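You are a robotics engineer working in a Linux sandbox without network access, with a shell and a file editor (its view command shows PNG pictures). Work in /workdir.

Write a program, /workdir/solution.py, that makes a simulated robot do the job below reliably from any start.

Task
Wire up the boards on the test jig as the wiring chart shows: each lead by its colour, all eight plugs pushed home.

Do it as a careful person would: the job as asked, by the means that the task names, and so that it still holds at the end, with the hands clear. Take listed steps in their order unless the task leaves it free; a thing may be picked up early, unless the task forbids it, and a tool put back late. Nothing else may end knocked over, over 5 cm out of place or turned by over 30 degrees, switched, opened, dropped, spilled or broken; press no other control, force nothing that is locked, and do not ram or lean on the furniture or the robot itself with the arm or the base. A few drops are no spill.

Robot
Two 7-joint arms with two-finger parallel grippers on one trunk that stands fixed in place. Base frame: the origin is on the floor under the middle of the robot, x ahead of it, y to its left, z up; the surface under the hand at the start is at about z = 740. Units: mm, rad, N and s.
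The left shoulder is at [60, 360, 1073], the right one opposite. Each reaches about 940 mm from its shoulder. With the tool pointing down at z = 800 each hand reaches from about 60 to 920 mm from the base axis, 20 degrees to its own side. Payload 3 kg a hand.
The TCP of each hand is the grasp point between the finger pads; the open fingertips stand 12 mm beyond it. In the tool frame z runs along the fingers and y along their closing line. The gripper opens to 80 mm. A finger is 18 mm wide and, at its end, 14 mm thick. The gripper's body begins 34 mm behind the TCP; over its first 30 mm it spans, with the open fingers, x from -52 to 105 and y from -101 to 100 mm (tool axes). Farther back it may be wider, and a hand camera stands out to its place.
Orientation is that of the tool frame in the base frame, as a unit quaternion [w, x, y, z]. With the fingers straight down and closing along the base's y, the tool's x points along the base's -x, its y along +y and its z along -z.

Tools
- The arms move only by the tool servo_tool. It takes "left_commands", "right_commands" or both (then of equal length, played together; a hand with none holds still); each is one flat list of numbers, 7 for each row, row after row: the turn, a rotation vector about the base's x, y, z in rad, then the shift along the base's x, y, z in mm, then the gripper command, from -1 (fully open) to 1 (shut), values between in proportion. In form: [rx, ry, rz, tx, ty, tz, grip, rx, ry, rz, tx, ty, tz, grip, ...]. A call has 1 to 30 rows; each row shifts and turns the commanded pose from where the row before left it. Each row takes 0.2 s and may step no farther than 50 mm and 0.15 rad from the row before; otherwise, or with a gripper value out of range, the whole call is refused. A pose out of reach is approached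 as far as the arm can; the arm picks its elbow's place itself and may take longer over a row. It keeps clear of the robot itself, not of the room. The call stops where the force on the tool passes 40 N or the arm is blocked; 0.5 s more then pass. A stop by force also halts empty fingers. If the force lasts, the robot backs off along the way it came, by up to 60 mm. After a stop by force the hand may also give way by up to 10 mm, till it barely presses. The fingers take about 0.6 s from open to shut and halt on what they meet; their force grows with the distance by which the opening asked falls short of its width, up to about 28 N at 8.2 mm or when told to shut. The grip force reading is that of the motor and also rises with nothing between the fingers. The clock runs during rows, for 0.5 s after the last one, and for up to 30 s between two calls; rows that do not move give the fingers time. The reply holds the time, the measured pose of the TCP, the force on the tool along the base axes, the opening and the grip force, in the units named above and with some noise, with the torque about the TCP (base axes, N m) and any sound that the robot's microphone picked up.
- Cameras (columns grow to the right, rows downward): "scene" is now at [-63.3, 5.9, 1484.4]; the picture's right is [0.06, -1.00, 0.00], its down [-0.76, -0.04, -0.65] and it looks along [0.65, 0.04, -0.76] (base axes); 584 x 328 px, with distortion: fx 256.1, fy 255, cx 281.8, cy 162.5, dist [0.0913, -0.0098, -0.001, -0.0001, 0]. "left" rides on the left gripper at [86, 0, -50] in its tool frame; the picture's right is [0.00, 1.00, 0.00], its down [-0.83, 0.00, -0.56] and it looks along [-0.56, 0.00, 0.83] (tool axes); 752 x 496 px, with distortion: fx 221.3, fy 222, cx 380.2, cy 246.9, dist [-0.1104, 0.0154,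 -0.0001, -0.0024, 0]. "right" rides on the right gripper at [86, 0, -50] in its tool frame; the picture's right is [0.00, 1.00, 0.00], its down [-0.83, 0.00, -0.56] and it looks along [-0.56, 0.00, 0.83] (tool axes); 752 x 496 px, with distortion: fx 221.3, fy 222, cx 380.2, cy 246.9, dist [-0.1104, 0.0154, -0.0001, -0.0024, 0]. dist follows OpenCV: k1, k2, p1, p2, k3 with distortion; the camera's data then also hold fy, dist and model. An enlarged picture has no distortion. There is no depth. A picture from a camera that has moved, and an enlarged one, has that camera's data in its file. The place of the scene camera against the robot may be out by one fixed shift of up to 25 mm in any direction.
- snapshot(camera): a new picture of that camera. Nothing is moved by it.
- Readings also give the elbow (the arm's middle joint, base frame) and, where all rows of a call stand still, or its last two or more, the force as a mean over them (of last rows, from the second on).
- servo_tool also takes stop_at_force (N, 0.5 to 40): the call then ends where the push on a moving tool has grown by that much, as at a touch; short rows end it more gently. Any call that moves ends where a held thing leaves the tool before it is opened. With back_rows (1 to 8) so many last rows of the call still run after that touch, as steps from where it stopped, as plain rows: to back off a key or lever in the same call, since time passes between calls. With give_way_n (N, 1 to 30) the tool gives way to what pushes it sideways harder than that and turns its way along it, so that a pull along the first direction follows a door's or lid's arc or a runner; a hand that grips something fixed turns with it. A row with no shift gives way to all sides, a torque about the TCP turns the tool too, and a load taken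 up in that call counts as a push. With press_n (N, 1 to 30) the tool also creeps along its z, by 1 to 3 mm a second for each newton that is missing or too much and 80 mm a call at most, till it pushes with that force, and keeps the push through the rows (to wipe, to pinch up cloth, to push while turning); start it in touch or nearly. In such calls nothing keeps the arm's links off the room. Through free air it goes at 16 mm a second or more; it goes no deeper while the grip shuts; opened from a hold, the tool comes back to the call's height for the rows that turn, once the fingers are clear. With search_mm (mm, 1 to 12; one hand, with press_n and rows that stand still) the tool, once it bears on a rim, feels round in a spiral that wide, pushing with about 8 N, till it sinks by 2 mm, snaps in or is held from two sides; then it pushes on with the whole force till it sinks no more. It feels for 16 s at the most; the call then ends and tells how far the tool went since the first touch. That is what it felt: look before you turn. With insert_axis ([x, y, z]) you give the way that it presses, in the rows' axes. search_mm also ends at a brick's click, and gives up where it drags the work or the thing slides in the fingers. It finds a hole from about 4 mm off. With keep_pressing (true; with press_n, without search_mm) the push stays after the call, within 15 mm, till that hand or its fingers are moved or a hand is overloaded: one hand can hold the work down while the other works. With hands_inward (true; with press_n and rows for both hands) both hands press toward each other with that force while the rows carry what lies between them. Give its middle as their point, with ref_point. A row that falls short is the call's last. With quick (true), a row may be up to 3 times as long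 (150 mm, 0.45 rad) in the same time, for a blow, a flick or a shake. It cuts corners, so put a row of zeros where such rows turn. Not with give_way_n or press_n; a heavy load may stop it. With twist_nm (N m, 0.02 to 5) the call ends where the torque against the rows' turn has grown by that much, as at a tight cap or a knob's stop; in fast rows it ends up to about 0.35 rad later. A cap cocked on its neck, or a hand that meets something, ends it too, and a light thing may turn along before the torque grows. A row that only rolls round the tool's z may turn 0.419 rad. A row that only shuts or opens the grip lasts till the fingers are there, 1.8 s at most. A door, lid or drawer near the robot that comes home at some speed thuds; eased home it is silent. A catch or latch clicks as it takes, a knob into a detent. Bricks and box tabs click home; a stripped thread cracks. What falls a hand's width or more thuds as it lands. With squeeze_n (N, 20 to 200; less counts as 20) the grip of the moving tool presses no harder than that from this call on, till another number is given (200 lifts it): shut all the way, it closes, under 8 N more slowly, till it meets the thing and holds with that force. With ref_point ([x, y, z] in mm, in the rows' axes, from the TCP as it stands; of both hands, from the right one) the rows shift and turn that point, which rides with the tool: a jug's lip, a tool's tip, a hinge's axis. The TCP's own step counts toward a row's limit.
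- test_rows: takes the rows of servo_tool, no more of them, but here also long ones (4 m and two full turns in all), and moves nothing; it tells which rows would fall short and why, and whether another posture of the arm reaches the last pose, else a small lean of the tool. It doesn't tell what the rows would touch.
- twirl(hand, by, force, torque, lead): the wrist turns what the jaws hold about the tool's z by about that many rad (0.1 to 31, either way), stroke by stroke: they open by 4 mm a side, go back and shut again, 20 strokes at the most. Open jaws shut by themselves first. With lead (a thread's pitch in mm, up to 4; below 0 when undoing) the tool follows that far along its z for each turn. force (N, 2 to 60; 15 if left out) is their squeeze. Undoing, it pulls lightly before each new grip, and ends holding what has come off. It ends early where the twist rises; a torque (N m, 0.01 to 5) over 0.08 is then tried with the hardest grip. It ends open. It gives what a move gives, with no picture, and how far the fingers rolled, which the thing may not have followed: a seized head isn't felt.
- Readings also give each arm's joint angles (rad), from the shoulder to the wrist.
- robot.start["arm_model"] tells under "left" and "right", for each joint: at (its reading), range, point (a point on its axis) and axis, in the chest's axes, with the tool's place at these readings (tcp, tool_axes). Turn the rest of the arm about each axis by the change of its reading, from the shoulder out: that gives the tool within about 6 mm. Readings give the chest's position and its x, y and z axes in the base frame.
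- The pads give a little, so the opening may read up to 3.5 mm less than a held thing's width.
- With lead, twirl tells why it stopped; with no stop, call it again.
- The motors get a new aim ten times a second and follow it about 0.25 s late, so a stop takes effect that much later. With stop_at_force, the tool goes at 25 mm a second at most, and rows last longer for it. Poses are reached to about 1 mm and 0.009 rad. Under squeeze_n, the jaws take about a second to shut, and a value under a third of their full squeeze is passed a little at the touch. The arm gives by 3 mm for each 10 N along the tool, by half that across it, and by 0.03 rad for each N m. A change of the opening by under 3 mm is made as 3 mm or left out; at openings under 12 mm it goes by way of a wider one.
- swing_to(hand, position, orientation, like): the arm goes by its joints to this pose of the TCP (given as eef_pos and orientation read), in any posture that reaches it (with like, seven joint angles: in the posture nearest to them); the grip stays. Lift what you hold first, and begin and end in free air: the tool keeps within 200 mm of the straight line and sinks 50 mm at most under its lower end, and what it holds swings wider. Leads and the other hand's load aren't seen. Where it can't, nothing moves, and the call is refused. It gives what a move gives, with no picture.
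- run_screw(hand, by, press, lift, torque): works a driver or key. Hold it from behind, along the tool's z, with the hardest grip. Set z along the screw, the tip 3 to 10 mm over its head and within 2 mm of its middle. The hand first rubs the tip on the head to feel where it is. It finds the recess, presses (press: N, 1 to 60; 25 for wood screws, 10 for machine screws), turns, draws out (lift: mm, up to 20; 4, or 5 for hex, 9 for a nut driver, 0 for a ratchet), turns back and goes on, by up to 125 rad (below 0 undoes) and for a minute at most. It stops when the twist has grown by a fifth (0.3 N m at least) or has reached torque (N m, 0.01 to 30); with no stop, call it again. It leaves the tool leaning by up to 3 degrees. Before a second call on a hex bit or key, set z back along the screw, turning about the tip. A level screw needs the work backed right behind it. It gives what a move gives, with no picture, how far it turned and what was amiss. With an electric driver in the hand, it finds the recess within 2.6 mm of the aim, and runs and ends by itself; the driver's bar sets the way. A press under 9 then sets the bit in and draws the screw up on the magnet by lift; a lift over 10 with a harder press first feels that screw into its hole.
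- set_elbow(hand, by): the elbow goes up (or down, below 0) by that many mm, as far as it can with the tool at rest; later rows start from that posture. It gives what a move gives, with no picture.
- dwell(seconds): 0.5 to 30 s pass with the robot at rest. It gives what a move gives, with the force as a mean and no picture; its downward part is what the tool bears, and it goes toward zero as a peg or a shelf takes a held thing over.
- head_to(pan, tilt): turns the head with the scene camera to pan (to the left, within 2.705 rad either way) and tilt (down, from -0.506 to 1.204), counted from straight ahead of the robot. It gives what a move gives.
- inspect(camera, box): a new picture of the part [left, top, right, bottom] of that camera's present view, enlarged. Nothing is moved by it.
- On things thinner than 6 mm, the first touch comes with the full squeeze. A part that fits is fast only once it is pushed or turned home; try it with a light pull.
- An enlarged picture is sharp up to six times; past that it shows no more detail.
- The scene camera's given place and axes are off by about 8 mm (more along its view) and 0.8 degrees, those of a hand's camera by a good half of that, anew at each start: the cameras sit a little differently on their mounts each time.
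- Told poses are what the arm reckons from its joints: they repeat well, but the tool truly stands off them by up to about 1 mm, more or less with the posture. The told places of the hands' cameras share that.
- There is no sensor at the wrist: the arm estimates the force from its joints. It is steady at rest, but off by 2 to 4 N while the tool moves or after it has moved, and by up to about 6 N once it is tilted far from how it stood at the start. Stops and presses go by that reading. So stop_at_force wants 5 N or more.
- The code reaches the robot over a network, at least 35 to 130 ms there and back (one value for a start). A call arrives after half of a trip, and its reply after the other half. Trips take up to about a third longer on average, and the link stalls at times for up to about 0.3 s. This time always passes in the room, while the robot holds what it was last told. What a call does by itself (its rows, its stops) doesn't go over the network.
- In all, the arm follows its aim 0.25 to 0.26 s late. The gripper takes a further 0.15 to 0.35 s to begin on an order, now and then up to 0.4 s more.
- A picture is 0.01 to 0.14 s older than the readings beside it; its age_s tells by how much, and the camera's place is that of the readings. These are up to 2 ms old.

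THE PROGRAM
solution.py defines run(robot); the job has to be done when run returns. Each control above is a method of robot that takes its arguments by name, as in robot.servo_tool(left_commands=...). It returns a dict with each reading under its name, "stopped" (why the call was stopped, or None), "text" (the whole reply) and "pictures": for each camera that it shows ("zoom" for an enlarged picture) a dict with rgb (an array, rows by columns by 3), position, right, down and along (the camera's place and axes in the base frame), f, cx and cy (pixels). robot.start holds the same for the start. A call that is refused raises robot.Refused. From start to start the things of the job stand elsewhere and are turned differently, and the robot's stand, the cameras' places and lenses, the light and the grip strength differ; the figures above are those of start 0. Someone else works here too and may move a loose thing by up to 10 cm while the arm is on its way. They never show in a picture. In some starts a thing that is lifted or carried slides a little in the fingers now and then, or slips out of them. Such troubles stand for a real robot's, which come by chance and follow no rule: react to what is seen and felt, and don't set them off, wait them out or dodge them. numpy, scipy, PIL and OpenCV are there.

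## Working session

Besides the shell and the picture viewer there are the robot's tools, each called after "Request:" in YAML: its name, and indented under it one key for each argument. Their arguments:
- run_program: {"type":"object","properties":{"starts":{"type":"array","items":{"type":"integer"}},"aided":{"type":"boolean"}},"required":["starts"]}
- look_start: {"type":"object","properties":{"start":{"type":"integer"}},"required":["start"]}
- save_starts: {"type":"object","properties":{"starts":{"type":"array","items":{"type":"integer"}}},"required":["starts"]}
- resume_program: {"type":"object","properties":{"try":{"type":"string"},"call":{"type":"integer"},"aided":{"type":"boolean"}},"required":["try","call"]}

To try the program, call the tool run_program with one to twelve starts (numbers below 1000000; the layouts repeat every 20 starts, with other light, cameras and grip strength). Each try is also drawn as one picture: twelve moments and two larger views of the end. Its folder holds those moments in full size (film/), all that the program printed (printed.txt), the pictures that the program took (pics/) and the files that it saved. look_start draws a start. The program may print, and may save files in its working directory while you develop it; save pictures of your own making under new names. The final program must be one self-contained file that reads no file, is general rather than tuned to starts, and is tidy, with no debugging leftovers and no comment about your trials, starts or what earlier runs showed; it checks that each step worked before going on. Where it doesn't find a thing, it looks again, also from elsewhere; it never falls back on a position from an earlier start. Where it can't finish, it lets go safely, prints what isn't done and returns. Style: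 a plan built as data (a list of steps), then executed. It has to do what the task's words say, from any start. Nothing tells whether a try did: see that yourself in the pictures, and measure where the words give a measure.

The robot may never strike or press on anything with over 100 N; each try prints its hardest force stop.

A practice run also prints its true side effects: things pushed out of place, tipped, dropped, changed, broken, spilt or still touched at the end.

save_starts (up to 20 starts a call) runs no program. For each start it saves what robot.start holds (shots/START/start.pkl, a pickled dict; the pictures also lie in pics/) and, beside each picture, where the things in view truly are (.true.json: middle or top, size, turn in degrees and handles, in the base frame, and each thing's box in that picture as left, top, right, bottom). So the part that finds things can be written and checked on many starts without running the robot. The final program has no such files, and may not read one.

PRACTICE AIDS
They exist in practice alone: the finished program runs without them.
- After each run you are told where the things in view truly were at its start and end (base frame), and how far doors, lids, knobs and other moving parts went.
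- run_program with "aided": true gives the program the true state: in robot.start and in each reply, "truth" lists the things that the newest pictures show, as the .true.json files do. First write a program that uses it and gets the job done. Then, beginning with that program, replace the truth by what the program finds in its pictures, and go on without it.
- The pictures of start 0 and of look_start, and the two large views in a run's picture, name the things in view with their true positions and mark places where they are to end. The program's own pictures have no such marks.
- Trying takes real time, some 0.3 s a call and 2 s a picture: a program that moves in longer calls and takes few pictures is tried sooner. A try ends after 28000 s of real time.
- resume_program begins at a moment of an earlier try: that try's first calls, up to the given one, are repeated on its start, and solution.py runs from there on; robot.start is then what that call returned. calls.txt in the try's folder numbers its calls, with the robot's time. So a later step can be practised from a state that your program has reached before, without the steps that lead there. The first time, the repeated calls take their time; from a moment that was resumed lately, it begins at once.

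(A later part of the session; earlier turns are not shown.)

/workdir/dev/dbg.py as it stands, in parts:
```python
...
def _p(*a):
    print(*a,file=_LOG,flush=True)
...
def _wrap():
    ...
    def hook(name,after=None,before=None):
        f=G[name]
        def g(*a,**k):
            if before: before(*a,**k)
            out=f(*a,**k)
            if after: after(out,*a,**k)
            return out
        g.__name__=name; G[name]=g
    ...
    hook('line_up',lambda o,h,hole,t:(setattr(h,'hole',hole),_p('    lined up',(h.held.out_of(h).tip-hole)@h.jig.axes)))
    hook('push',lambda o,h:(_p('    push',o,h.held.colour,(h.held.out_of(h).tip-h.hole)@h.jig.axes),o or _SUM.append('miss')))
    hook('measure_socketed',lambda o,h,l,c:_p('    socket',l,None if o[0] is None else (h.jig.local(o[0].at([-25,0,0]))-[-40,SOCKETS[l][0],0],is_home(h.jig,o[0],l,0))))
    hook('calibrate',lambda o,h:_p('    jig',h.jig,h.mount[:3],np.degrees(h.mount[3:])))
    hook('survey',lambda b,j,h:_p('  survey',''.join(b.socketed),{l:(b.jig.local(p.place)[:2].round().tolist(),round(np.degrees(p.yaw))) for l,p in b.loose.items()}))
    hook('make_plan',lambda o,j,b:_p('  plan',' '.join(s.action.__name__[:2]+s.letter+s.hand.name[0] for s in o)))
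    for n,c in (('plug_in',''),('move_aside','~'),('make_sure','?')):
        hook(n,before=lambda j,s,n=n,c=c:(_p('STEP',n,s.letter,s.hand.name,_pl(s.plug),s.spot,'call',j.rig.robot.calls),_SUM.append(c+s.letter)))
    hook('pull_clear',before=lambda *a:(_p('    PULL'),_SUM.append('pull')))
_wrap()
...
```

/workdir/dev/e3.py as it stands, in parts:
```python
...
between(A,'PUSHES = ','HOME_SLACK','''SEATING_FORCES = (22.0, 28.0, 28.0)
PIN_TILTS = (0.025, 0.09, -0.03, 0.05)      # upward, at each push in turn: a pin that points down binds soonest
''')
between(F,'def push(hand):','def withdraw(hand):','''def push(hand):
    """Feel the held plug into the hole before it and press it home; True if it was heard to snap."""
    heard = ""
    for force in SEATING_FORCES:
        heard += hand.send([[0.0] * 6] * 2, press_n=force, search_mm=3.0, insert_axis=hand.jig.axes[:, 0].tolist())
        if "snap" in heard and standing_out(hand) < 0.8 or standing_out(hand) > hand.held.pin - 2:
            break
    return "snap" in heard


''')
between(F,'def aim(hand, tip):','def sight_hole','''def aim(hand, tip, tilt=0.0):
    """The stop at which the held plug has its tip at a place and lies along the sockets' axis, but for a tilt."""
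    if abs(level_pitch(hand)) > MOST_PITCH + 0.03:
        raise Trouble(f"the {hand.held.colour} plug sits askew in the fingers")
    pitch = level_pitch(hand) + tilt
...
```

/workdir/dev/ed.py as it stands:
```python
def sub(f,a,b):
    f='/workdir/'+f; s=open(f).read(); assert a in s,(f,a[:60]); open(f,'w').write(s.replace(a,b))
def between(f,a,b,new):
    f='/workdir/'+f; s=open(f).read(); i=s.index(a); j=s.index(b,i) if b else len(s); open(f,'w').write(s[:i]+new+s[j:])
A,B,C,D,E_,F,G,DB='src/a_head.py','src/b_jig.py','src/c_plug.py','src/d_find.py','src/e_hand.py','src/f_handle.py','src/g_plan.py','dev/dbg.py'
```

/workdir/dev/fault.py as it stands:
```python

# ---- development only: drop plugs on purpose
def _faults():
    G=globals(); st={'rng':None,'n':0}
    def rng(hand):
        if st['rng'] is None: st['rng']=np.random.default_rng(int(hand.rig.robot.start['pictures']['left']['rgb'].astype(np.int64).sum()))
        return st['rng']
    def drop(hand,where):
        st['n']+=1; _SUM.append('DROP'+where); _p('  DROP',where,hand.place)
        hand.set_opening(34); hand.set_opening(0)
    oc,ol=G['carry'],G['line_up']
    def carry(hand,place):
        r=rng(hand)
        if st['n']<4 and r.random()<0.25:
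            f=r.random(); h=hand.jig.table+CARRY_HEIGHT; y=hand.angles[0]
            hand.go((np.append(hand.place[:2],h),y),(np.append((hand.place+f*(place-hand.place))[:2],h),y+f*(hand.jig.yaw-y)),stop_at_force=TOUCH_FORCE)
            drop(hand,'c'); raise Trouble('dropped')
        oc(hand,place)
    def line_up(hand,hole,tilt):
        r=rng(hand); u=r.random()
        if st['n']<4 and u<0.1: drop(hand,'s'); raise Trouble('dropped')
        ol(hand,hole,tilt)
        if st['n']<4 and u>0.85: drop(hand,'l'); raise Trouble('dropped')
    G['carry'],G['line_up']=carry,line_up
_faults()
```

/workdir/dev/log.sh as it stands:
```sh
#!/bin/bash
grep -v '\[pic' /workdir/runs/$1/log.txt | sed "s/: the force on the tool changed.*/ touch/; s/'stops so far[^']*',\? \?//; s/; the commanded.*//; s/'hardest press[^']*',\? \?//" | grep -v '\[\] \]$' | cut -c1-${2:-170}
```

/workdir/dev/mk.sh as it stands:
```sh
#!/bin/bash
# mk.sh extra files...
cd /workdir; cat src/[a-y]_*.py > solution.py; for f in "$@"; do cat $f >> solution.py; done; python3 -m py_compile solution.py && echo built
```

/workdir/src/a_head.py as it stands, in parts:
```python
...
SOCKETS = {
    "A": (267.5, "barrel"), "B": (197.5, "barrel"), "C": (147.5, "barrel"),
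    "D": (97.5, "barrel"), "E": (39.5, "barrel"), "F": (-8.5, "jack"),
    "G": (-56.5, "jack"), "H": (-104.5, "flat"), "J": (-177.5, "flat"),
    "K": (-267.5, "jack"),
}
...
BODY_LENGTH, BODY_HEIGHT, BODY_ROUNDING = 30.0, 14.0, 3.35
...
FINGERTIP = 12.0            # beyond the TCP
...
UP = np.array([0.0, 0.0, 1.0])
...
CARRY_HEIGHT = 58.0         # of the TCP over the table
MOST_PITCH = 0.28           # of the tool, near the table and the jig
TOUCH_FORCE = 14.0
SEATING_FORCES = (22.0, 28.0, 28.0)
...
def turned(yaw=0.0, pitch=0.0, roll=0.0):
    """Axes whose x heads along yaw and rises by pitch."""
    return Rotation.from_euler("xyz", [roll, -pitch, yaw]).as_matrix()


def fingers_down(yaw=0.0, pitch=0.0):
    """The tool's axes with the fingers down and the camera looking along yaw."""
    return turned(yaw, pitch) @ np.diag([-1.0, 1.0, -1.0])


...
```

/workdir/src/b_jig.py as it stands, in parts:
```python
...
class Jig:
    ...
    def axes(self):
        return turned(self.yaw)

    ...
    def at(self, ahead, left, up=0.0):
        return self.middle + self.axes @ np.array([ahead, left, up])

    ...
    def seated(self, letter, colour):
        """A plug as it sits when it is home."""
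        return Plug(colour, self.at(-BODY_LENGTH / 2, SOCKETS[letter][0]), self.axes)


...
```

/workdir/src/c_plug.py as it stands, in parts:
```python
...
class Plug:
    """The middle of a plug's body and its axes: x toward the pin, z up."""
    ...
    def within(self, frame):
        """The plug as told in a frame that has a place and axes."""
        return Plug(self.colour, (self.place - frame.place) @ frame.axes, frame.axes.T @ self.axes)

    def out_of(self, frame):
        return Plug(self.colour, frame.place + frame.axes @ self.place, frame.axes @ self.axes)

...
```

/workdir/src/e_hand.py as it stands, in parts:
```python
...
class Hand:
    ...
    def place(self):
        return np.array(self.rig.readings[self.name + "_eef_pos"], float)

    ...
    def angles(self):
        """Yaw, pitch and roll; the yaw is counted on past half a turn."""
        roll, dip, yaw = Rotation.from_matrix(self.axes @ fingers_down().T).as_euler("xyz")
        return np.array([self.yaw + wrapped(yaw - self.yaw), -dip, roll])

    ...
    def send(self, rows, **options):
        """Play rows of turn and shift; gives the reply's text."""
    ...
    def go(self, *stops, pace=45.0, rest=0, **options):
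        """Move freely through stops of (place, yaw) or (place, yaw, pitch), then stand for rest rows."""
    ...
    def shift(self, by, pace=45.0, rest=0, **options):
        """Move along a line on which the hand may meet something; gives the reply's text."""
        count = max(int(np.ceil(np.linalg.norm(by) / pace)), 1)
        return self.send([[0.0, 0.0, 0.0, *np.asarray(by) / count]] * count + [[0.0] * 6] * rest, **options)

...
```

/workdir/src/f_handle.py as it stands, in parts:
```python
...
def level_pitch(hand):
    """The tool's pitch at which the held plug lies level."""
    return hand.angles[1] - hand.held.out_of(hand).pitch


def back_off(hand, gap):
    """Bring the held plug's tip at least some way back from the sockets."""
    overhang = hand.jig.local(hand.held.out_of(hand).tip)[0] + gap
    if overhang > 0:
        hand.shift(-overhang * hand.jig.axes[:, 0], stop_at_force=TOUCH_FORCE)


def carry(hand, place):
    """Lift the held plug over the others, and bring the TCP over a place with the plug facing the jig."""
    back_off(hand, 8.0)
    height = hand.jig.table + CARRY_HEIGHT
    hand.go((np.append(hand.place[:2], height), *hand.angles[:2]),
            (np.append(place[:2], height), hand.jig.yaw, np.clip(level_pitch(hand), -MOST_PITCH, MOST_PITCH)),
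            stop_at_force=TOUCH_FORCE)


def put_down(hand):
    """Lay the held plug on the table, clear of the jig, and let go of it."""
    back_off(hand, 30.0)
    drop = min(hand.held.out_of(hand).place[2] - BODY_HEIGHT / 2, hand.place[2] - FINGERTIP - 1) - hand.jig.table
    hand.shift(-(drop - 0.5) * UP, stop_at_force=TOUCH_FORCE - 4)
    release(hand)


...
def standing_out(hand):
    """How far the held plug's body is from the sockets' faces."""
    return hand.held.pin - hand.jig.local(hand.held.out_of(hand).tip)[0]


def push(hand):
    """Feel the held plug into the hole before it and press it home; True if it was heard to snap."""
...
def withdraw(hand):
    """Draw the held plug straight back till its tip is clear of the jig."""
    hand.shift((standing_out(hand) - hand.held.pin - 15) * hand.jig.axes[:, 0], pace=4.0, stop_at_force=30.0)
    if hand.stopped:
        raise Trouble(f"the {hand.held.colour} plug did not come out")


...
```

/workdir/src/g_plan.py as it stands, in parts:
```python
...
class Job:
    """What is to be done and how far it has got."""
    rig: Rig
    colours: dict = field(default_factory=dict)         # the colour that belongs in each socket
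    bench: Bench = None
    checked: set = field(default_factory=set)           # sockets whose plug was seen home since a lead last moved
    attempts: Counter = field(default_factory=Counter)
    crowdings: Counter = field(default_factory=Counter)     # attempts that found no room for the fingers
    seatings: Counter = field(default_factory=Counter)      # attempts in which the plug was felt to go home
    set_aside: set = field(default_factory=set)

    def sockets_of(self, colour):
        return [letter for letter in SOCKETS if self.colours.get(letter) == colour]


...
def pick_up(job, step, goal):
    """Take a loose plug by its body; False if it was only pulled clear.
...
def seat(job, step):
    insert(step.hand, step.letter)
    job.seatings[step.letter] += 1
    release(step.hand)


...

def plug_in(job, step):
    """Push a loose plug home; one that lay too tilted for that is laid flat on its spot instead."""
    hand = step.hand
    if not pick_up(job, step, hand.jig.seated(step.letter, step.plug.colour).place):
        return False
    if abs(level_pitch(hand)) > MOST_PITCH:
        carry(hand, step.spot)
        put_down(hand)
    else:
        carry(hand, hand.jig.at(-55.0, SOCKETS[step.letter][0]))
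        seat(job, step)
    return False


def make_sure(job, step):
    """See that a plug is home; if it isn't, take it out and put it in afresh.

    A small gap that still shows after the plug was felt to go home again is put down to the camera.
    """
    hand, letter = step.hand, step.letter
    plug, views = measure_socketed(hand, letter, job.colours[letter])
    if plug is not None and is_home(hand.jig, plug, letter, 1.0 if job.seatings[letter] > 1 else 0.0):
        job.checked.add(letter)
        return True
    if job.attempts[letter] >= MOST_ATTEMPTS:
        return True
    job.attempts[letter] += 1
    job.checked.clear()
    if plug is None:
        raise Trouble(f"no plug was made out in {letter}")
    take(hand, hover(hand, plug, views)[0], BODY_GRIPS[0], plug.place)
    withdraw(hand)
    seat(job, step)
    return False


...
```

View /workdir/dev/sheet.png

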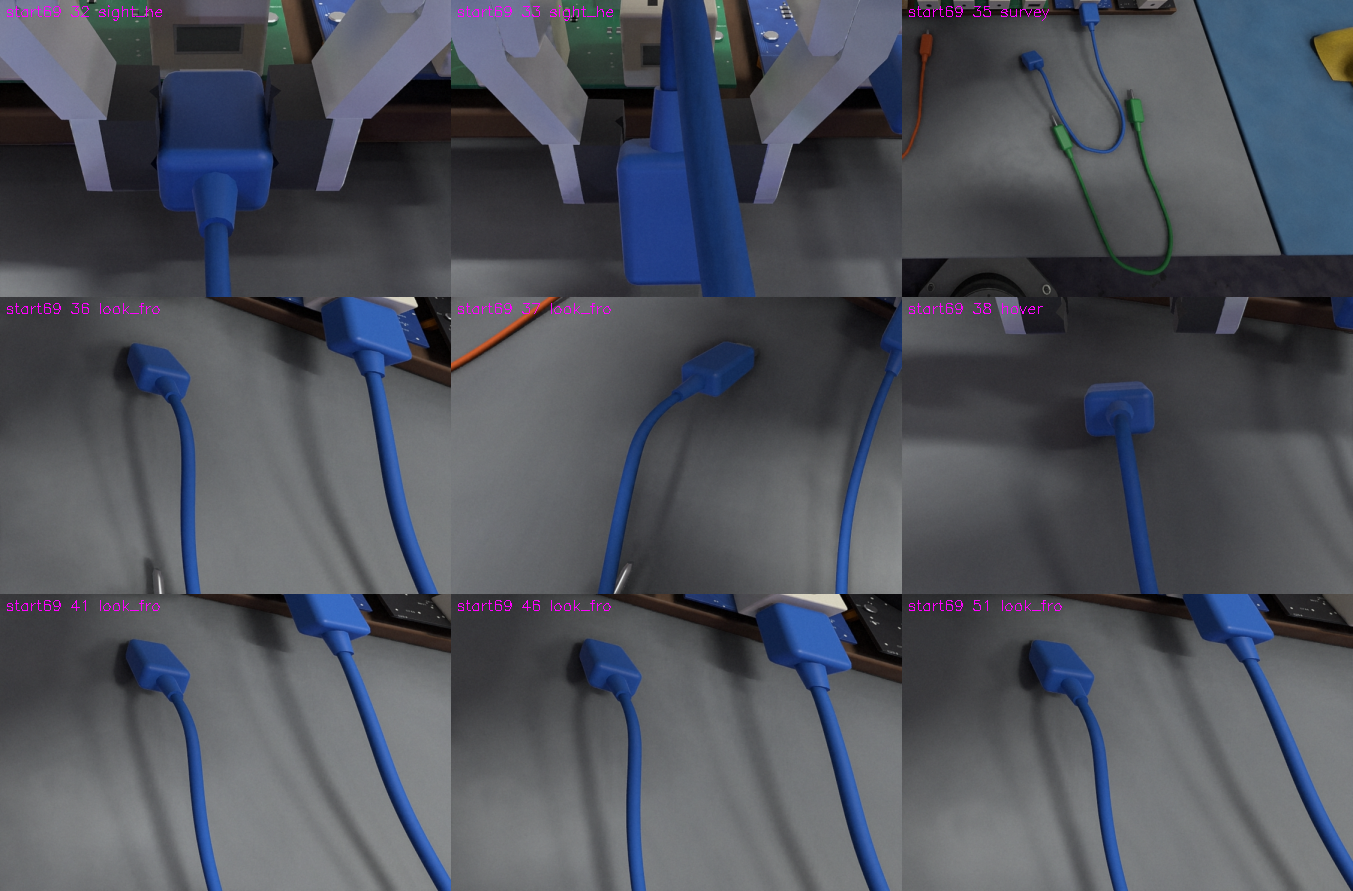

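```bash
cd /workdir/dev; cat > e4.py <<'E'
exec(open('ed.py').read())
sub(A,'PIN_TILTS = (0.025, 0.09, -0.03, 0.05)     ','PIN_TILTS = (0.035, 0.09, -0.01, 0.06)     ')
between(F,'def push(hand):','def withdraw(hand):','''def push(hand):
    """Feel the held plug into the hole before it and press it home; True if it was heard to snap.

    It gives up where the pin stays on the rim, or where the hand rides up because the plug turns in the fingers.
    """
    heard, height = "", hand.place[2]
    for force in SEATING_FORCES:
        heard += hand.send([[0.0] * 6] * 2, press_n=force, search_mm=3.0, insert_axis=hand.jig.axes[:, 0].tolist())
        home = "snap" in heard and standing_out(hand) < 0.8
        if home or standing_out(hand) > hand.held.pin - 2 or abs(hand.place[2] - height) > 2:
            break
    return "snap" in heard


''')
sub(F,'''def carry(hand, place):
    """Lift the held plug over the others, and bring the TCP over a place with the plug facing the jig."""
    back_off(hand, 8.0)
    height = hand.jig.table + CARRY_HEIGHT
    hand.go((np.append(hand.place[:2], height), *hand.angles[:2]),
            (np.append(place[:2], height), hand.jig.yaw, np.clip(level_pitch(hand), -MOST_PITCH, MOST_PITCH)),
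            stop_at_force=TOUCH_FORCE)
''','''def tilted(hand):
    """Whether the held plug sits at such a tilt that the tool can't make up for it."""
    return abs(level_pitch(hand)) > MOST_PITCH


def carry(hand, place):
    """Lift the held plug over the others, and bring the TCP over a place with the plug facing the jig."""
    back_off(hand, 8.0)
    height, (yaw, pitch, _) = hand.jig.table + CARRY_HEIGHT, hand.angles
    hand.go((np.append(hand.place[:2], height), yaw, pitch),
            (np.append(place[:2], height), hand.jig.yaw, pitch if tilted(hand) else level_pitch(hand)),
            stop_at_force=TOUCH_FORCE)


def flatten(hand):
    """Press the held plug on the table, so that it turns level in the fingers."""
    back_off(hand, 30.0)
    hand.shift((hand.jig.table + FINGERTIP - 5 - hand.place[2]) * UP, pace=4.0, stop_at_force=22.0)
    plug = hand.held.out_of(hand)
    level = Plug(plug.colour, np.append(plug.place[:2], hand.jig.table + BODY_HEIGHT / 2), turned(plug.yaw))
    hand.held = level.within(hand)
''')
between(G,'def plug_in(job, step):','def make_sure','''def plug_in(job, step):
    """Push a loose plug home; one that lay too tilted for that is first levelled on its spot."""
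    hand = step.hand
    if pick_up(job, step, hand.jig.seated(step.letter, step.plug.colour).place):
        if tilted(hand):
            carry(hand, step.spot)
            flatten(hand)
        carry(hand, hand.jig.at(-55.0, SOCKETS[step.letter][0]))
        seat(job, step)
    return False


''')
sub(DB,"    hook('pull_clear',","    hook('flatten',lambda o,h:(_p('    FLAT',h.place,h.held.place@fingers_down()),_SUM.append('flat')))\n    hook('pull_clear',")
E
python3 e4.py; ./mk.sh dev/dbg.py; grep -n "" ../runs/030_start69/calls.txt | sed -n '110,117p'
```

```text
built
110:110 199.0 s servo_tool
111:111 199.8 s servo_tool
112:112 201.4 s servo_tool
113:113 202.4 s servo_tool
114:114 204.4 s servo_tool
115:115 204.5 s inspect
116:116 206.6 s inspect
117:117 210.8 s servo_tool
```

Request:
resume_program:
  try: "030_start69"
  call: 114

```text
start 69: the program crashed; ended at 204 s after 0 calls; force stops 0; side effects: none; picture: runs/031_start69/film.png
truly, at the start (base frame, mm): yellow lead middle [482.0, 308.0, 743.0]; yellow plug middle [581.0, 274.0, 747.0], turned -129.0 degrees; yellow plug middle [536.0, 218.0, 747.0], turned -129.0 degrees; orange lead middle [555.0, 143.0, 743.0]; orange plug middle [656.0, 173.0, 747.0], turned -93.0 degrees; orange plug middle [651.0, 101.0, 747.0], turned -93.0 degrees; blue lead middle [520.0, 50.0, 743.0]; blue plug middle [623.0, 30.0, 747.0], turned -121.0 degrees; blue plug middle [586.0, -31.0, 747.0], turned -121.0 degrees; green lead middle [457.0, -150.0, 743.0]; green plug middle [553.0, -102.0, 747.0], turned -83.0 degrees; green plug middle [562.0, -173.0, 747.0], turned -83.0 degrees; cloth middle [599.0, -526.0, 760.0], its own corners [[507.0, -492.0, 753.0], [544.0, -540.0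, 741.0], [655.0, -621.0, 743.0], [600.0, -452.0, 741.0]], 23% lying open
truly, at the end (base frame, mm): yellow lead middle [482.0, 308.0, 743.0]; yellow plug middle [581.0, 274.0, 747.0], turned -129.0 degrees; yellow plug middle [536.0, 218.0, 747.0], turned -129.0 degrees; orange lead middle [555.0, 143.0, 743.0]; orange plug middle [656.0, 173.0, 747.0], turned -93.0 degrees; orange plug middle [651.0, 101.0, 747.0], turned -93.0 degrees; blue lead middle [568.0, -109.0, 758.0]; blue plug middle [624.0, -43.0, 757.0], turned -74.0 degrees; blue plug middle [685.0, -121.0, 772.0], turned -90.0 degrees; green lead middle [447.0, -143.0, 743.0]; green plug middle [528.0, -73.0, 747.0], turned -71.0 degrees; green plug middle [560.0, -171.0, 747.0], turned -92.0 degrees; wiring chart middle [903.0, 51.0, 873.0], turned -92.0 degrees
 | t 0 pics 0 elbow 0
Traceback (most recent call last):
  File "solution.py", line 1455, in run
    try: _run(s)
         ~~~~^^^
  File "solution.py", line 1373, in run
    job = Job(Rig(robot))
              ~~~^^^^^^^
  File "solution.py", line 609, in __init__
    self.hands = {name: Hand(self, name) for name in SIDE}
                        ~~~~^^^^^^^^^^^^
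  File "solution.py", line 638, in __init__
    self.lens = rig.readings["pictures"][name]
                ~~~~~~~~~~~~~~~~~~~~~~~~^^^^^^
KeyError: 'left'
```

```bash
cd /workdir/dev; ls; cat > resume.py <<'E'

# ---- development only: begin in the middle
_run2=run
def run(robot):
    pics={n:robot.snapshot(camera=n)['pictures'][n] for n in ('left','right')}
    robot.start['pictures']=pics
    robot.start['left_joint angles']=[0.124, -0.019, 0.044, 2.019, 0.0, 1.141, 0.171]
    robot.start['right_joint angles']=[0.084, 0.077, 0.035, 2.101, -0.003, 0.963, 0.12]
    _run2(robot)
E
./mk.sh dev/dbg.py dev/resume.py
```

```text
ba1.py
ba2.py
bench0.pkl
bench1.pkl
bench10.pkl
bench11.pkl
bench12.pkl
bench13.pkl
bench14.pkl
bench15.pkl
bench16.pkl
bench17.pkl
bench18.pkl
bench19.pkl
bench2.pkl
bench3.pkl
bench4.pkl
bench5.pkl
bench6.pkl
bench7.pkl
bench8.pkl
bench9.pkl
cal_024_start49_left.pkl
cal_024_start49_right.pkl
cal_024_start50_left.pkl
cal_024_start50_right.pkl
cal_024_start58_left.pkl
cal_024_start58_right.pkl
cal_024_start71_left.pkl
cal_024_start71_right.pkl
cal_026_start55_left.pkl
cal_026_start55_right.pkl
cal_026_start64_left.pkl
cal_026_start64_right.pkl
cal_026_start65_left.pkl
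cal_026_start65_right.pkl
cal_026_start72_left.pkl
cal_026_start72_right.pkl
cal_026_start73_left.pkl
cal_026_start73_right.pkl
cal_026_start76_left.pkl
cal_026_start76_right.pkl
cal_026_start79_left.pkl
cal_026_start79_right.pkl
cal_026_start86_left.pkl
cal_026_start86_right.pkl
col.py
core.py
crowd.py
dbg.py
e1.py
e10.py
e11.py
e12.py
e13.py
e2.py
e3.py
e4.py
e5.py
e6.py
e7.py
e8.py
e9.py
ed.py
fault.py
fault2.py
log.sh
m0.png
m1.png
mk.sh
mont.py
multi.py
paths.py
pitchstat.py
probe.py
sheet.png
sheet.py
slips.py
sol_024.py
src_021
steps.py
t1.py
t10.py
t11.py
t12.py
t13.py
t14.py
t15.py
t16.py
t17.py
t18.py
t2.py
t3.py
t4.py
t5.py
t6.py
t7.py
t8.py
t9.py
trace.py
u.py
xlib.py
built
```

Request:
resume_program:
  try: "030_start69"
  call: 114

```text
start 69: the program ran to its end; ended at 1127 s after 602 calls; force stops 0; side effects: none; picture: runs/032_start69/film.png
truly, at the start (base frame, mm): yellow lead middle [482.0, 308.0, 743.0]; yellow plug middle [581.0, 274.0, 747.0], turned -129.0 degrees; yellow plug middle [536.0, 218.0, 747.0], turned -129.0 degrees; orange lead middle [555.0, 143.0, 743.0]; orange plug middle [656.0, 173.0, 747.0], turned -93.0 degrees; orange plug middle [651.0, 101.0, 747.0], turned -93.0 degrees; blue lead middle [520.0, 50.0, 743.0]; blue plug middle [623.0, 30.0, 747.0], turned -121.0 degrees; blue plug middle [586.0, -31.0, 747.0], turned -121.0 degrees; green lead middle [457.0, -150.0, 743.0]; green plug middle [553.0, -102.0, 747.0], turned -83.0 degrees; green plug middle [562.0, -173.0, 747.0], turned -83.0 degrees; cloth middle [599.0, -526.0, 760.0], its own corners [[507.0, -492.0, 753.0], [544.0, -540.0, 741.0], [655.0, -621.0, 743.0], [600.0, -452.0, 741.0]], 23% lying open
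truly, at the end (base frame, mm): yellow lead middle [589.0, 264.0, 756.0]; yellow plug middle [684.0, 324.0, 771.0], turned -90.0 degrees; yellow plug middle [684.0, 204.0, 772.0], turned -91.0 degrees; orange lead middle [587.0, 126.0, 756.0]; orange plug middle [685.0, 154.0, 772.0], turned -90.0 degrees; orange plug middle [685.0, 96.0, 772.0], turned -90.0 degrees; blue lead middle [576.0, -95.0, 755.0]; blue plug middle [651.0, -47.0, 756.0], turned -90.0 degrees; blue plug middle [685.0, -121.0, 772.0], turned -90.0 degrees; green lead middle [602.0, -105.0, 763.0]; green plug middle [687.0, 0.0, 772.0], turned -90.0 degrees; green plug middle [687.0, -211.0, 772.0], turned -90.0 degrees; cloth middle [599.0, -526.0, 760.0], its own corners [[507.0, -492.0, 753.0], [544.0, -540.0, 741.0], [655.0, -621.0, 743.0], [600.0, -452.0, 741.0]], 23% lying open
Not done, or not seen to be home: blue in H
?J ~G ?J ~K ?J H flat (blue plug sits askew in fingers) ?J H flat (blue plug sits askew in fingers) ?J H flat (blue plug sits askew in fingers) ?J H flat (blue plug sits askew in fingers) ?J H flat (blue plug sits askew in fingers) ?J D ?J E ?J C (yellow plug sits askew in fingers) ?J C ?J A miss ?J H flat (blue plug sits askew in fingers) ?J H flat (blue plug sits askew in fingers) ?J H flat (blue plug sits askew in fingers) ?J G ?J K ?J ?K ?J ?G ?E ?D ?C ?A | t 1124.4 pics 182 elbow 367.0
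```

```bash
cd /workdir/runs/032_start69; awk '/STEP plug_in H/{n++} n>=1 && n<=2' log.txt | grep -v "swing\|look_from\|survey\|plan" | sed -e "s/'stopped in row 2 (.* hand): //; s/the commanded.*//; s/'the .* tool went since the first touch://" | cut -c1-200 | head -40; awk '/STEP plug_in C/{n++} n==1' log.txt | grep -v "swing\|look_from\|survey\|plan" | cut -c1-200 | head -16;  awk '/STEP plug_in A/{n++} n==1' log.txt | grep -v "swing\|look_from\|survey\|plan" | cut -c1-200 | head -26
```

```text
STEP plug_in H right blue [628.1 -44.  746.9] y22 p-1 [629.4 -43.7 747. ] call 87
    fit blue [626.8 -41.5 754.2] y11 p-35 1.00
  [pic 35 right hover call 93 t 335.3]
    hover blue [626.8 -41.4 754.3] y11 p-35 [0. 0. 0. 0. 0. 0. 0. 0. 0. 0. 0. 0.] False
    took (-2.0, 7.0) -0.0 [624.8 -41.4 762.6] 20.5
  [call 99 right [629.9, -43.3, 761.3] F [0.3, 1.6, 0.4] open 20.5 ['stopped in row 13 (right hand): the force on the tool changed by as much as was asked; 
    FLAT [629.9 -43.3 761.3] [  1.9  -0.  -14.3]
  [pic 36 right sight_held call 102 t 351.8]
    fit blue [649.2 -48.2 778.9] y-0 p-32 0.84
    held [ 1.7  0.3 -7.2] pitch -32.6
    hole off [ 0. -0.  0.]
## Taking stock again: the blue plug sits askew in the fingers
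  [call 104 right [648.3, -48.4, 761.4] F [0.8, 0.1, 1.1] open 20.5 ['stopped in row 1 (right hand): the force on the tool changed by as much as was asked; 
STEP make_sure J right None None call 111
    fit blue [ 684.4 -121.5  771.9] y0 p-0 0.97
    socket J (array([-0.1, -0.4,  0.3]), np.True_)
STEP plug_in H right blue [650.  -51.3 746.9] y4 p-0 [639.4 -43.7 747. ] call 115
    fit blue [649.7 -47.8 754.5] y-2 p-35 1.00
  [pic 43 right hover call 121 t 377.1]
    hover blue [649.7 -47.7 754.4] y-2 p-35 [0. 0. 0. 0. 0. 0. 0. 0. 0. 0. 0. 0.] False
    took (-2.0, 7.0) -0.0 [647.8 -48.  762.7] 20.5
  [call 127 right [640.2, -42.3, 762.2] F [-0.1, 0.3, 2.5] open 20.5 ['stopped in row 13 (right hand): the force on the tool changed by as much as was asked; 
    FLAT [640.2 -42.3 762.2] [  1.9  -0.  -15.2]
  [pic 44 right sight_held call 130 t 392.7]
    fit blue [648.4 -48.1 778.2] y-1 p-34 0.90
    held [ 1.4 -0.1 -8.4] pitch -33.8
    hole off [ 0.  -0.2 -0.2]
## Taking stock again: the blue plug sits askew in the fingers
  [call 131 right [647.0, -47.4, 762.5] F [2.1, 1.6, 0.1] open 20.5 ['stopped in row 1 (right hand): the force on the tool changed by as much as was asked; 
STEP make_sure J right None None call 138
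    fit blue [ 684.4 -121.6  771.7] y0 p-0 0.97
    socket J (array([-0. , -0.4,  0.1]), np.True_)
STEP plug_in C left yellow [535.8 218.1 746.5] y-39 p1 [500.1 217.5 747. ] call 308
    fit yellow [537.1 218.6 747. ] y-39 p0 1.00
  [pic 97 left hover call 314 t 668.4]
    hover yellow [537.2 218.6 746.9] y-39 p0 [0. 0. 0. 0. 0. 0. 0. 0. 0. 0. 0. 0.] False
    took (-2.0, 7.0) 0.0 [535.8 219.5 754.4] 13.4
  [pic 98 left sight_held call 321 t 683.4]
    fit yellow [656.1 205.2 773.4] y0 p-26 0.89
    held [ 8.8  0.6 -5.7] pitch -26.4
    hole off [-0.   0.1  0.1]
## Taking stock again: the yellow plug sits askew in the fingers
  [call 323 left [639.3, 205.0, 754.3] F [1.2, -0.4, 1.2] open 13.4 ['stopped in row 1 (left hand): the force on the tool changed by as much as was asked; the commanded pose now li'] ]
STEP make_sure J right None None call 336
    fit blue [ 684.6 -121.3  771.4] y0 p-0 0.98
    socket J (array([ 0.1, -0.1, -0.3]), np.True_)
STEP plug_in A left yellow [617.3 288.8 746.5] y27 p-2 [619.9 327.7 747. ] call 383
    fit yellow [617.9 289.1 747. ] y25 p-0 1.00
  [pic 118 left hover call 389 t 796.1]
    hover yellow [617.9 289.3 746.7] y25 p-0 [0. 0. 0. 0. 0. 0. 0. 0. 0. 0. 0. 0.] False
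    took (-2.0, 7.0) 0.0 [616.6 288.3 753.9] 13.4
  [pic 119 left sight_held call 396 t 809.0]
    fit yellow [650.5 326.5 771.6] y-0 p1 0.87
    held [ 2.7  1.4 -7. ] pitch 0.7
    hole off [ 0.  -0.   0.4]
  [pic 120 left sight_held call 398 t 810.9]
    fit yellow [663.7 325.6 769.6] y-1 p5 0.94
    held [ 5.3  1.3 -9.8] pitch 5.1
    lined up [-3.2 -0.3  0.6]
  [call 401 left [679.2, 323.0, 781.4] F [-2.4, -1.1, 1.4] open 13.4 ['the left tool went since the first touch: [2.4, -0.7, 0.2]', 'stopped in row 2 (left hand): it sank and bears again, or is held f
  [call 402 left [679.6, 323.6, 782.2] F [-3.1, -0.2, -0.7] open 13.4 ['the left tool went since the first touch: [0.2, 0.4, 0.9]', 'stopped in row 2 (left hand): it sank and bears again, or is held f
  [call 403 left [679.6, 323.5, 783.3] F [-3.5, 0.1, -0.3] open 13.4 ['the left tool went since the first touch: [0.2, 0.1, 0.9]', 'stopped in row 2 (left hand): it sank and bears again, or is held fr
    push False yellow [ 8.5 -0.5 -0.7]
  [pic 121 left sight_held call 406 t 843.1]
    fit yellow [645.2 325.8 774.9] y-0 p-8 0.72
    held [ 1.2  1.4 -6.6] pitch -2.3
    hole off [ 0. -0.  0.]
  [pic 122 left sight_held call 408 t 845.8]
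    fit yellow [661.4 326.  771.8] y-0 p0 0.89
    held [ 1.4  1.5 -6.6] pitch -2.3
    lined up [-2.7  0.2  0.4]
  [call 411 left [683.0, 323.9, 777.1] F [-2.1, -0.9, -0.5] open 13.4 ['the left tool went since the first touch: [7.8, -0.1, 1.1]', 'heard: snap', 'stopped in row 2 (left hand): it sank and bears aga
```

```bash
cd /workdir/dev; cat > e5.py <<'E'
exec(open('ed.py').read())
between(F,'def flatten(hand):','def put_down','''def flatten(hand):
    """Press the held plug on the table and drag its low end along, so that it turns level in the fingers."""
    back_off(hand, 45.0)
    plug = hand.held.out_of(hand)
    lying = hand.jig.table + BODY_HEIGHT / 2
    sink = (BODY_LENGTH / 2 + plug.pin) * abs(np.sin(plug.pitch))
    hand.shift((lying + sink - plug.place[2]) * UP, stop_at_force=TOUCH_FORCE)
    drag = 2 * sink * np.sign(plug.pitch) * hand.jig.axes[:, 0]
    hand.shift(drag + (hand.jig.table + FINGERTIP - 3 - hand.place[2]) * UP, pace=4.0, stop_at_force=28.0)
    hand.held = Plug(plug.colour, np.append(hand.held.out_of(hand).place[:2], lying), turned(plug.yaw)).within(hand)


''')
sub(G,'''        job.checked.add(letter)
        return True
''','''        job.checked.add(letter)
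        job.seatings[letter] = max(job.seatings[letter], 1)
        return True
''')
sub(G,'# attempts in which the plug was felt to go home','# attempts that are known to have got the plug home')
E
python3 e5.py; ./mk.sh dev/dbg.py dev/resume.py
```

```text
built
```

Request:
resume_program:
  try: "030_start69"
  call: 114

```text
start 69: the program ran to its end; ended at 702 s after 327 calls; force stops 0; side effects: none; picture: runs/033_start69/film.png
truly, at the start (base frame, mm): yellow lead middle [482.0, 308.0, 743.0]; yellow plug middle [581.0, 274.0, 747.0], turned -129.0 degrees; yellow plug middle [536.0, 218.0, 747.0], turned -129.0 degrees; orange lead middle [555.0, 143.0, 743.0]; orange plug middle [656.0, 173.0, 747.0], turned -93.0 degrees; orange plug middle [651.0, 101.0, 747.0], turned -93.0 degrees; blue lead middle [520.0, 50.0, 743.0]; blue plug middle [623.0, 30.0, 747.0], turned -121.0 degrees; blue plug middle [586.0, -31.0, 747.0], turned -121.0 degrees; green lead middle [457.0, -150.0, 743.0]; green plug middle [553.0, -102.0, 747.0], turned -83.0 degrees; green plug middle [562.0, -173.0, 747.0], turned -83.0 degrees; cloth middle [599.0, -526.0, 760.0], its own corners [[507.0, -492.0, 753.0], [544.0, -540.0, 741.0], [655.0, -621.0, 743.0], [600.0, -452.0, 741.0]], 23% lying open
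truly, at the end (base frame, mm): yellow lead middle [589.0, 264.0, 757.0]; yellow plug middle [685.0, 324.0, 772.0], turned -90.0 degrees; yellow plug middle [685.0, 204.0, 772.0], turned -90.0 degrees; orange lead middle [587.0, 125.0, 756.0]; orange plug middle [685.0, 154.0, 772.0], turned -90.0 degrees; orange plug middle [684.0, 96.0, 772.0], turned -91.0 degrees; blue lead middle [590.0, -89.0, 753.0]; blue plug middle [684.0, -48.0, 773.0], turned -90.0 degrees; blue plug middle [685.0, -121.0, 772.0], turned -90.0 degrees; green lead middle [602.0, -106.0, 761.0]; green plug middle [687.0, 0.0, 772.0], turned -90.0 degrees; green plug middle [687.0, -211.0, 772.0], turned -90.0 degrees; cloth middle [599.0, -526.0, 760.0], its own corners [[507.0, -492.0, 753.0], [544.0, -540.0, 741.0], [655.0, -621.0, 743.0], [600.0, -452.0, 741.0]], 23% lying open
All eight plugs are home.
?J ~G ~K H flat (blue plug sits askew in fingers) H flat G K E D C A ?A ?C ?D ?E ?G ?H ?J ?K | t 699.5 pics 99 elbow 367.0
```

```bash
cd /workdir/runs/033_start69; awk '/STEP plug_in H/{n++} n>=1 && n<=2' log.txt | grep -v "swing\|look_from\|survey\|plan" | sed -e "s/'stopped in row 2 (.* hand): //; s/the commanded.*//; s/'the .* tool went since the first touch://" | cut -c1-200 | head -36; grep -h "    held\|^STEP plug" log.txt | tail -18 | cut -c1-60
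```

```text
STEP plug_in H right blue [628.7 -44.1 746.9] y21 p-1 [629.1 -44.  747. ] call 79
    fit blue [626.9 -41.4 754.3] y10 p-35 1.00
  [pic 31 right hover call 85 t 326.6]
    hover blue [627.  -41.3 754.4] y10 p-35 [0. 0. 0. 0. 0. 0. 0. 0. 0. 0. 0. 0.] False
    took (-2.0, 7.0) 0.0 [625.8 -41.2 762.4] 20.5
    FLAT [606.1 -43.6 757.1] [  1.1  -0.  -10.1]
  [pic 32 right sight_held call 95 t 345.2]
    fit blue [652.4 -48.5 774.6] y0 p-18 1.00
    held [ 5.   0.1 -7.1] pitch -19.1
    hole off [-0.   0.1  0.2]
## Taking stock again: the blue plug sits askew in the fingers
  [call 97 right [641.8, -48.0, 757.3] F [1.1, 2.8, 1.6] open 20.4 ['stopped in row 1 (right hand): the force on the tool changed by as much as was asked; 
STEP plug_in H right blue [650.4 -53.2 746.9] y9 p-1 [639.1 -44.  747. ] call 104
    fit blue [649.8 -50.  754.1] y2 p-35 1.00
  [pic 37 right hover call 110 t 365.3]
    hover blue [649.9 -49.9 754.1] y2 p-34 [0. 0. 0. 0. 0. 0. 0. 0. 0. 0. 0. 0.] False
    took (-2.0, 7.0) -0.0 [648.9 -49.6 762.6] 20.4
    FLAT [611.2 -43.2 757. ] [  1.  -0. -10.]
  [pic 38 right sight_held call 121 t 384.1]
    fit blue [651.8 -48.7 775.1] y0 p-16 0.95
    held [ 3.6  0.1 -7.2] pitch -16.9
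    hole off [-0.   0.1  0.3]
  [pic 39 right sight_held call 123 t 385.5]
    fit blue [659.7 -47.3 773.4] y0 p-1 0.88
    held [ 1.5 -0.1 -5.2] pitch -17.2
    lined up [-3.7 -0.4 -0.2]
  [call 126 right [680.7, -48.5, 778.2] F [0.3, 2.1, -1.5] open 20.4 [ [7.2, -0.7, 2.4]', 'heard: snap', it sank and bears again, or is held from two sides; 
    push True blue [ 8.5 -0.1  1.6]
STEP plug_in G right green [493.7  -7.2 746.5] y58 p-1 [479.    5.7 747. ] call 133
    fit green [494.   -6.7 746.8] y58 p-0 1.00
  [pic 44 right hover call 139 t 415.7]
    hover green [494.   -6.6 746.8] y58 p-0 [0. 0. 0. 0. 0. 0. 0. 0. 0. 0. 0. 0.] False
    took (-2.0, 7.0) 0.0 [492.5  -8.4 753.4] 13.4
  [pic 45 right sight_held call 146 t 432.6]
    fit green [643.1  -0.  772.6] y0 p1 1.00
    held [ 1.8 -0.1 -6.6] pitch 0.3
STEP plug_in G right green [493.7  -7.2 746.5] y58 p-1 [479.
    held [ 1.8 -0.1 -6.6] pitch 0.3
    held [ 1.9  0.2 -6.3] pitch 0.9
STEP plug_in K right green [ 560.3 -202.9  746.3] y-72 p-2 [
    held [ 1.4  0.4 -6.5] pitch 1.8
    held [ 1.4  0.  -5.8] pitch 1.5
STEP plug_in E left orange [650.8 100.4 746.8] y-3 p-0 [638.
    held [ 1.6  0.9 -6.2] pitch 1.2
    held [ 0.8  0.9 -6.1] pitch 0.6
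STEP plug_in D left orange [655.4 173.3 746.8] y-3 p-0 [639.
    held [ 1.5  1.1 -6. ] pitch 0.9
    held [ 1.1  1.3 -5.9] pitch 0.6
STEP plug_in C left yellow [536.2 218.  746.6] y-39 p1 [499.
    held [ 2.2  1.1 -6.4] pitch 0.8
    held [ 1.6  1.1 -5.9] pitch -0.0
STEP plug_in A left yellow [617.5 289.1 746.6] y26 p-1 [619.
    held [ 1.6  1.2 -7.2] pitch 0.5
    held [ 1.5  1.1 -7. ] pitch 0.2
```

```bash
cd /workdir/dev; cat > e6.py <<'E'
exec(open('ed.py').read())
sub(F,'''    hand.shift(drag + (hand.jig.table + FINGERTIP - 3 - hand.place[2]) * UP, pace=4.0, stop_at_force=28.0)
''','''    hand.shift(drag + (hand.jig.table + FINGERTIP - 6 - hand.place[2]) * UP, pace=3.0, stop_at_force=32.0)
''')
sub(F,'drag = 2 * sink','drag = 2.5 * sink')
E
python3 e6.py; ./mk.sh dev/dbg.py dev/fault.py
```

```text
built
```

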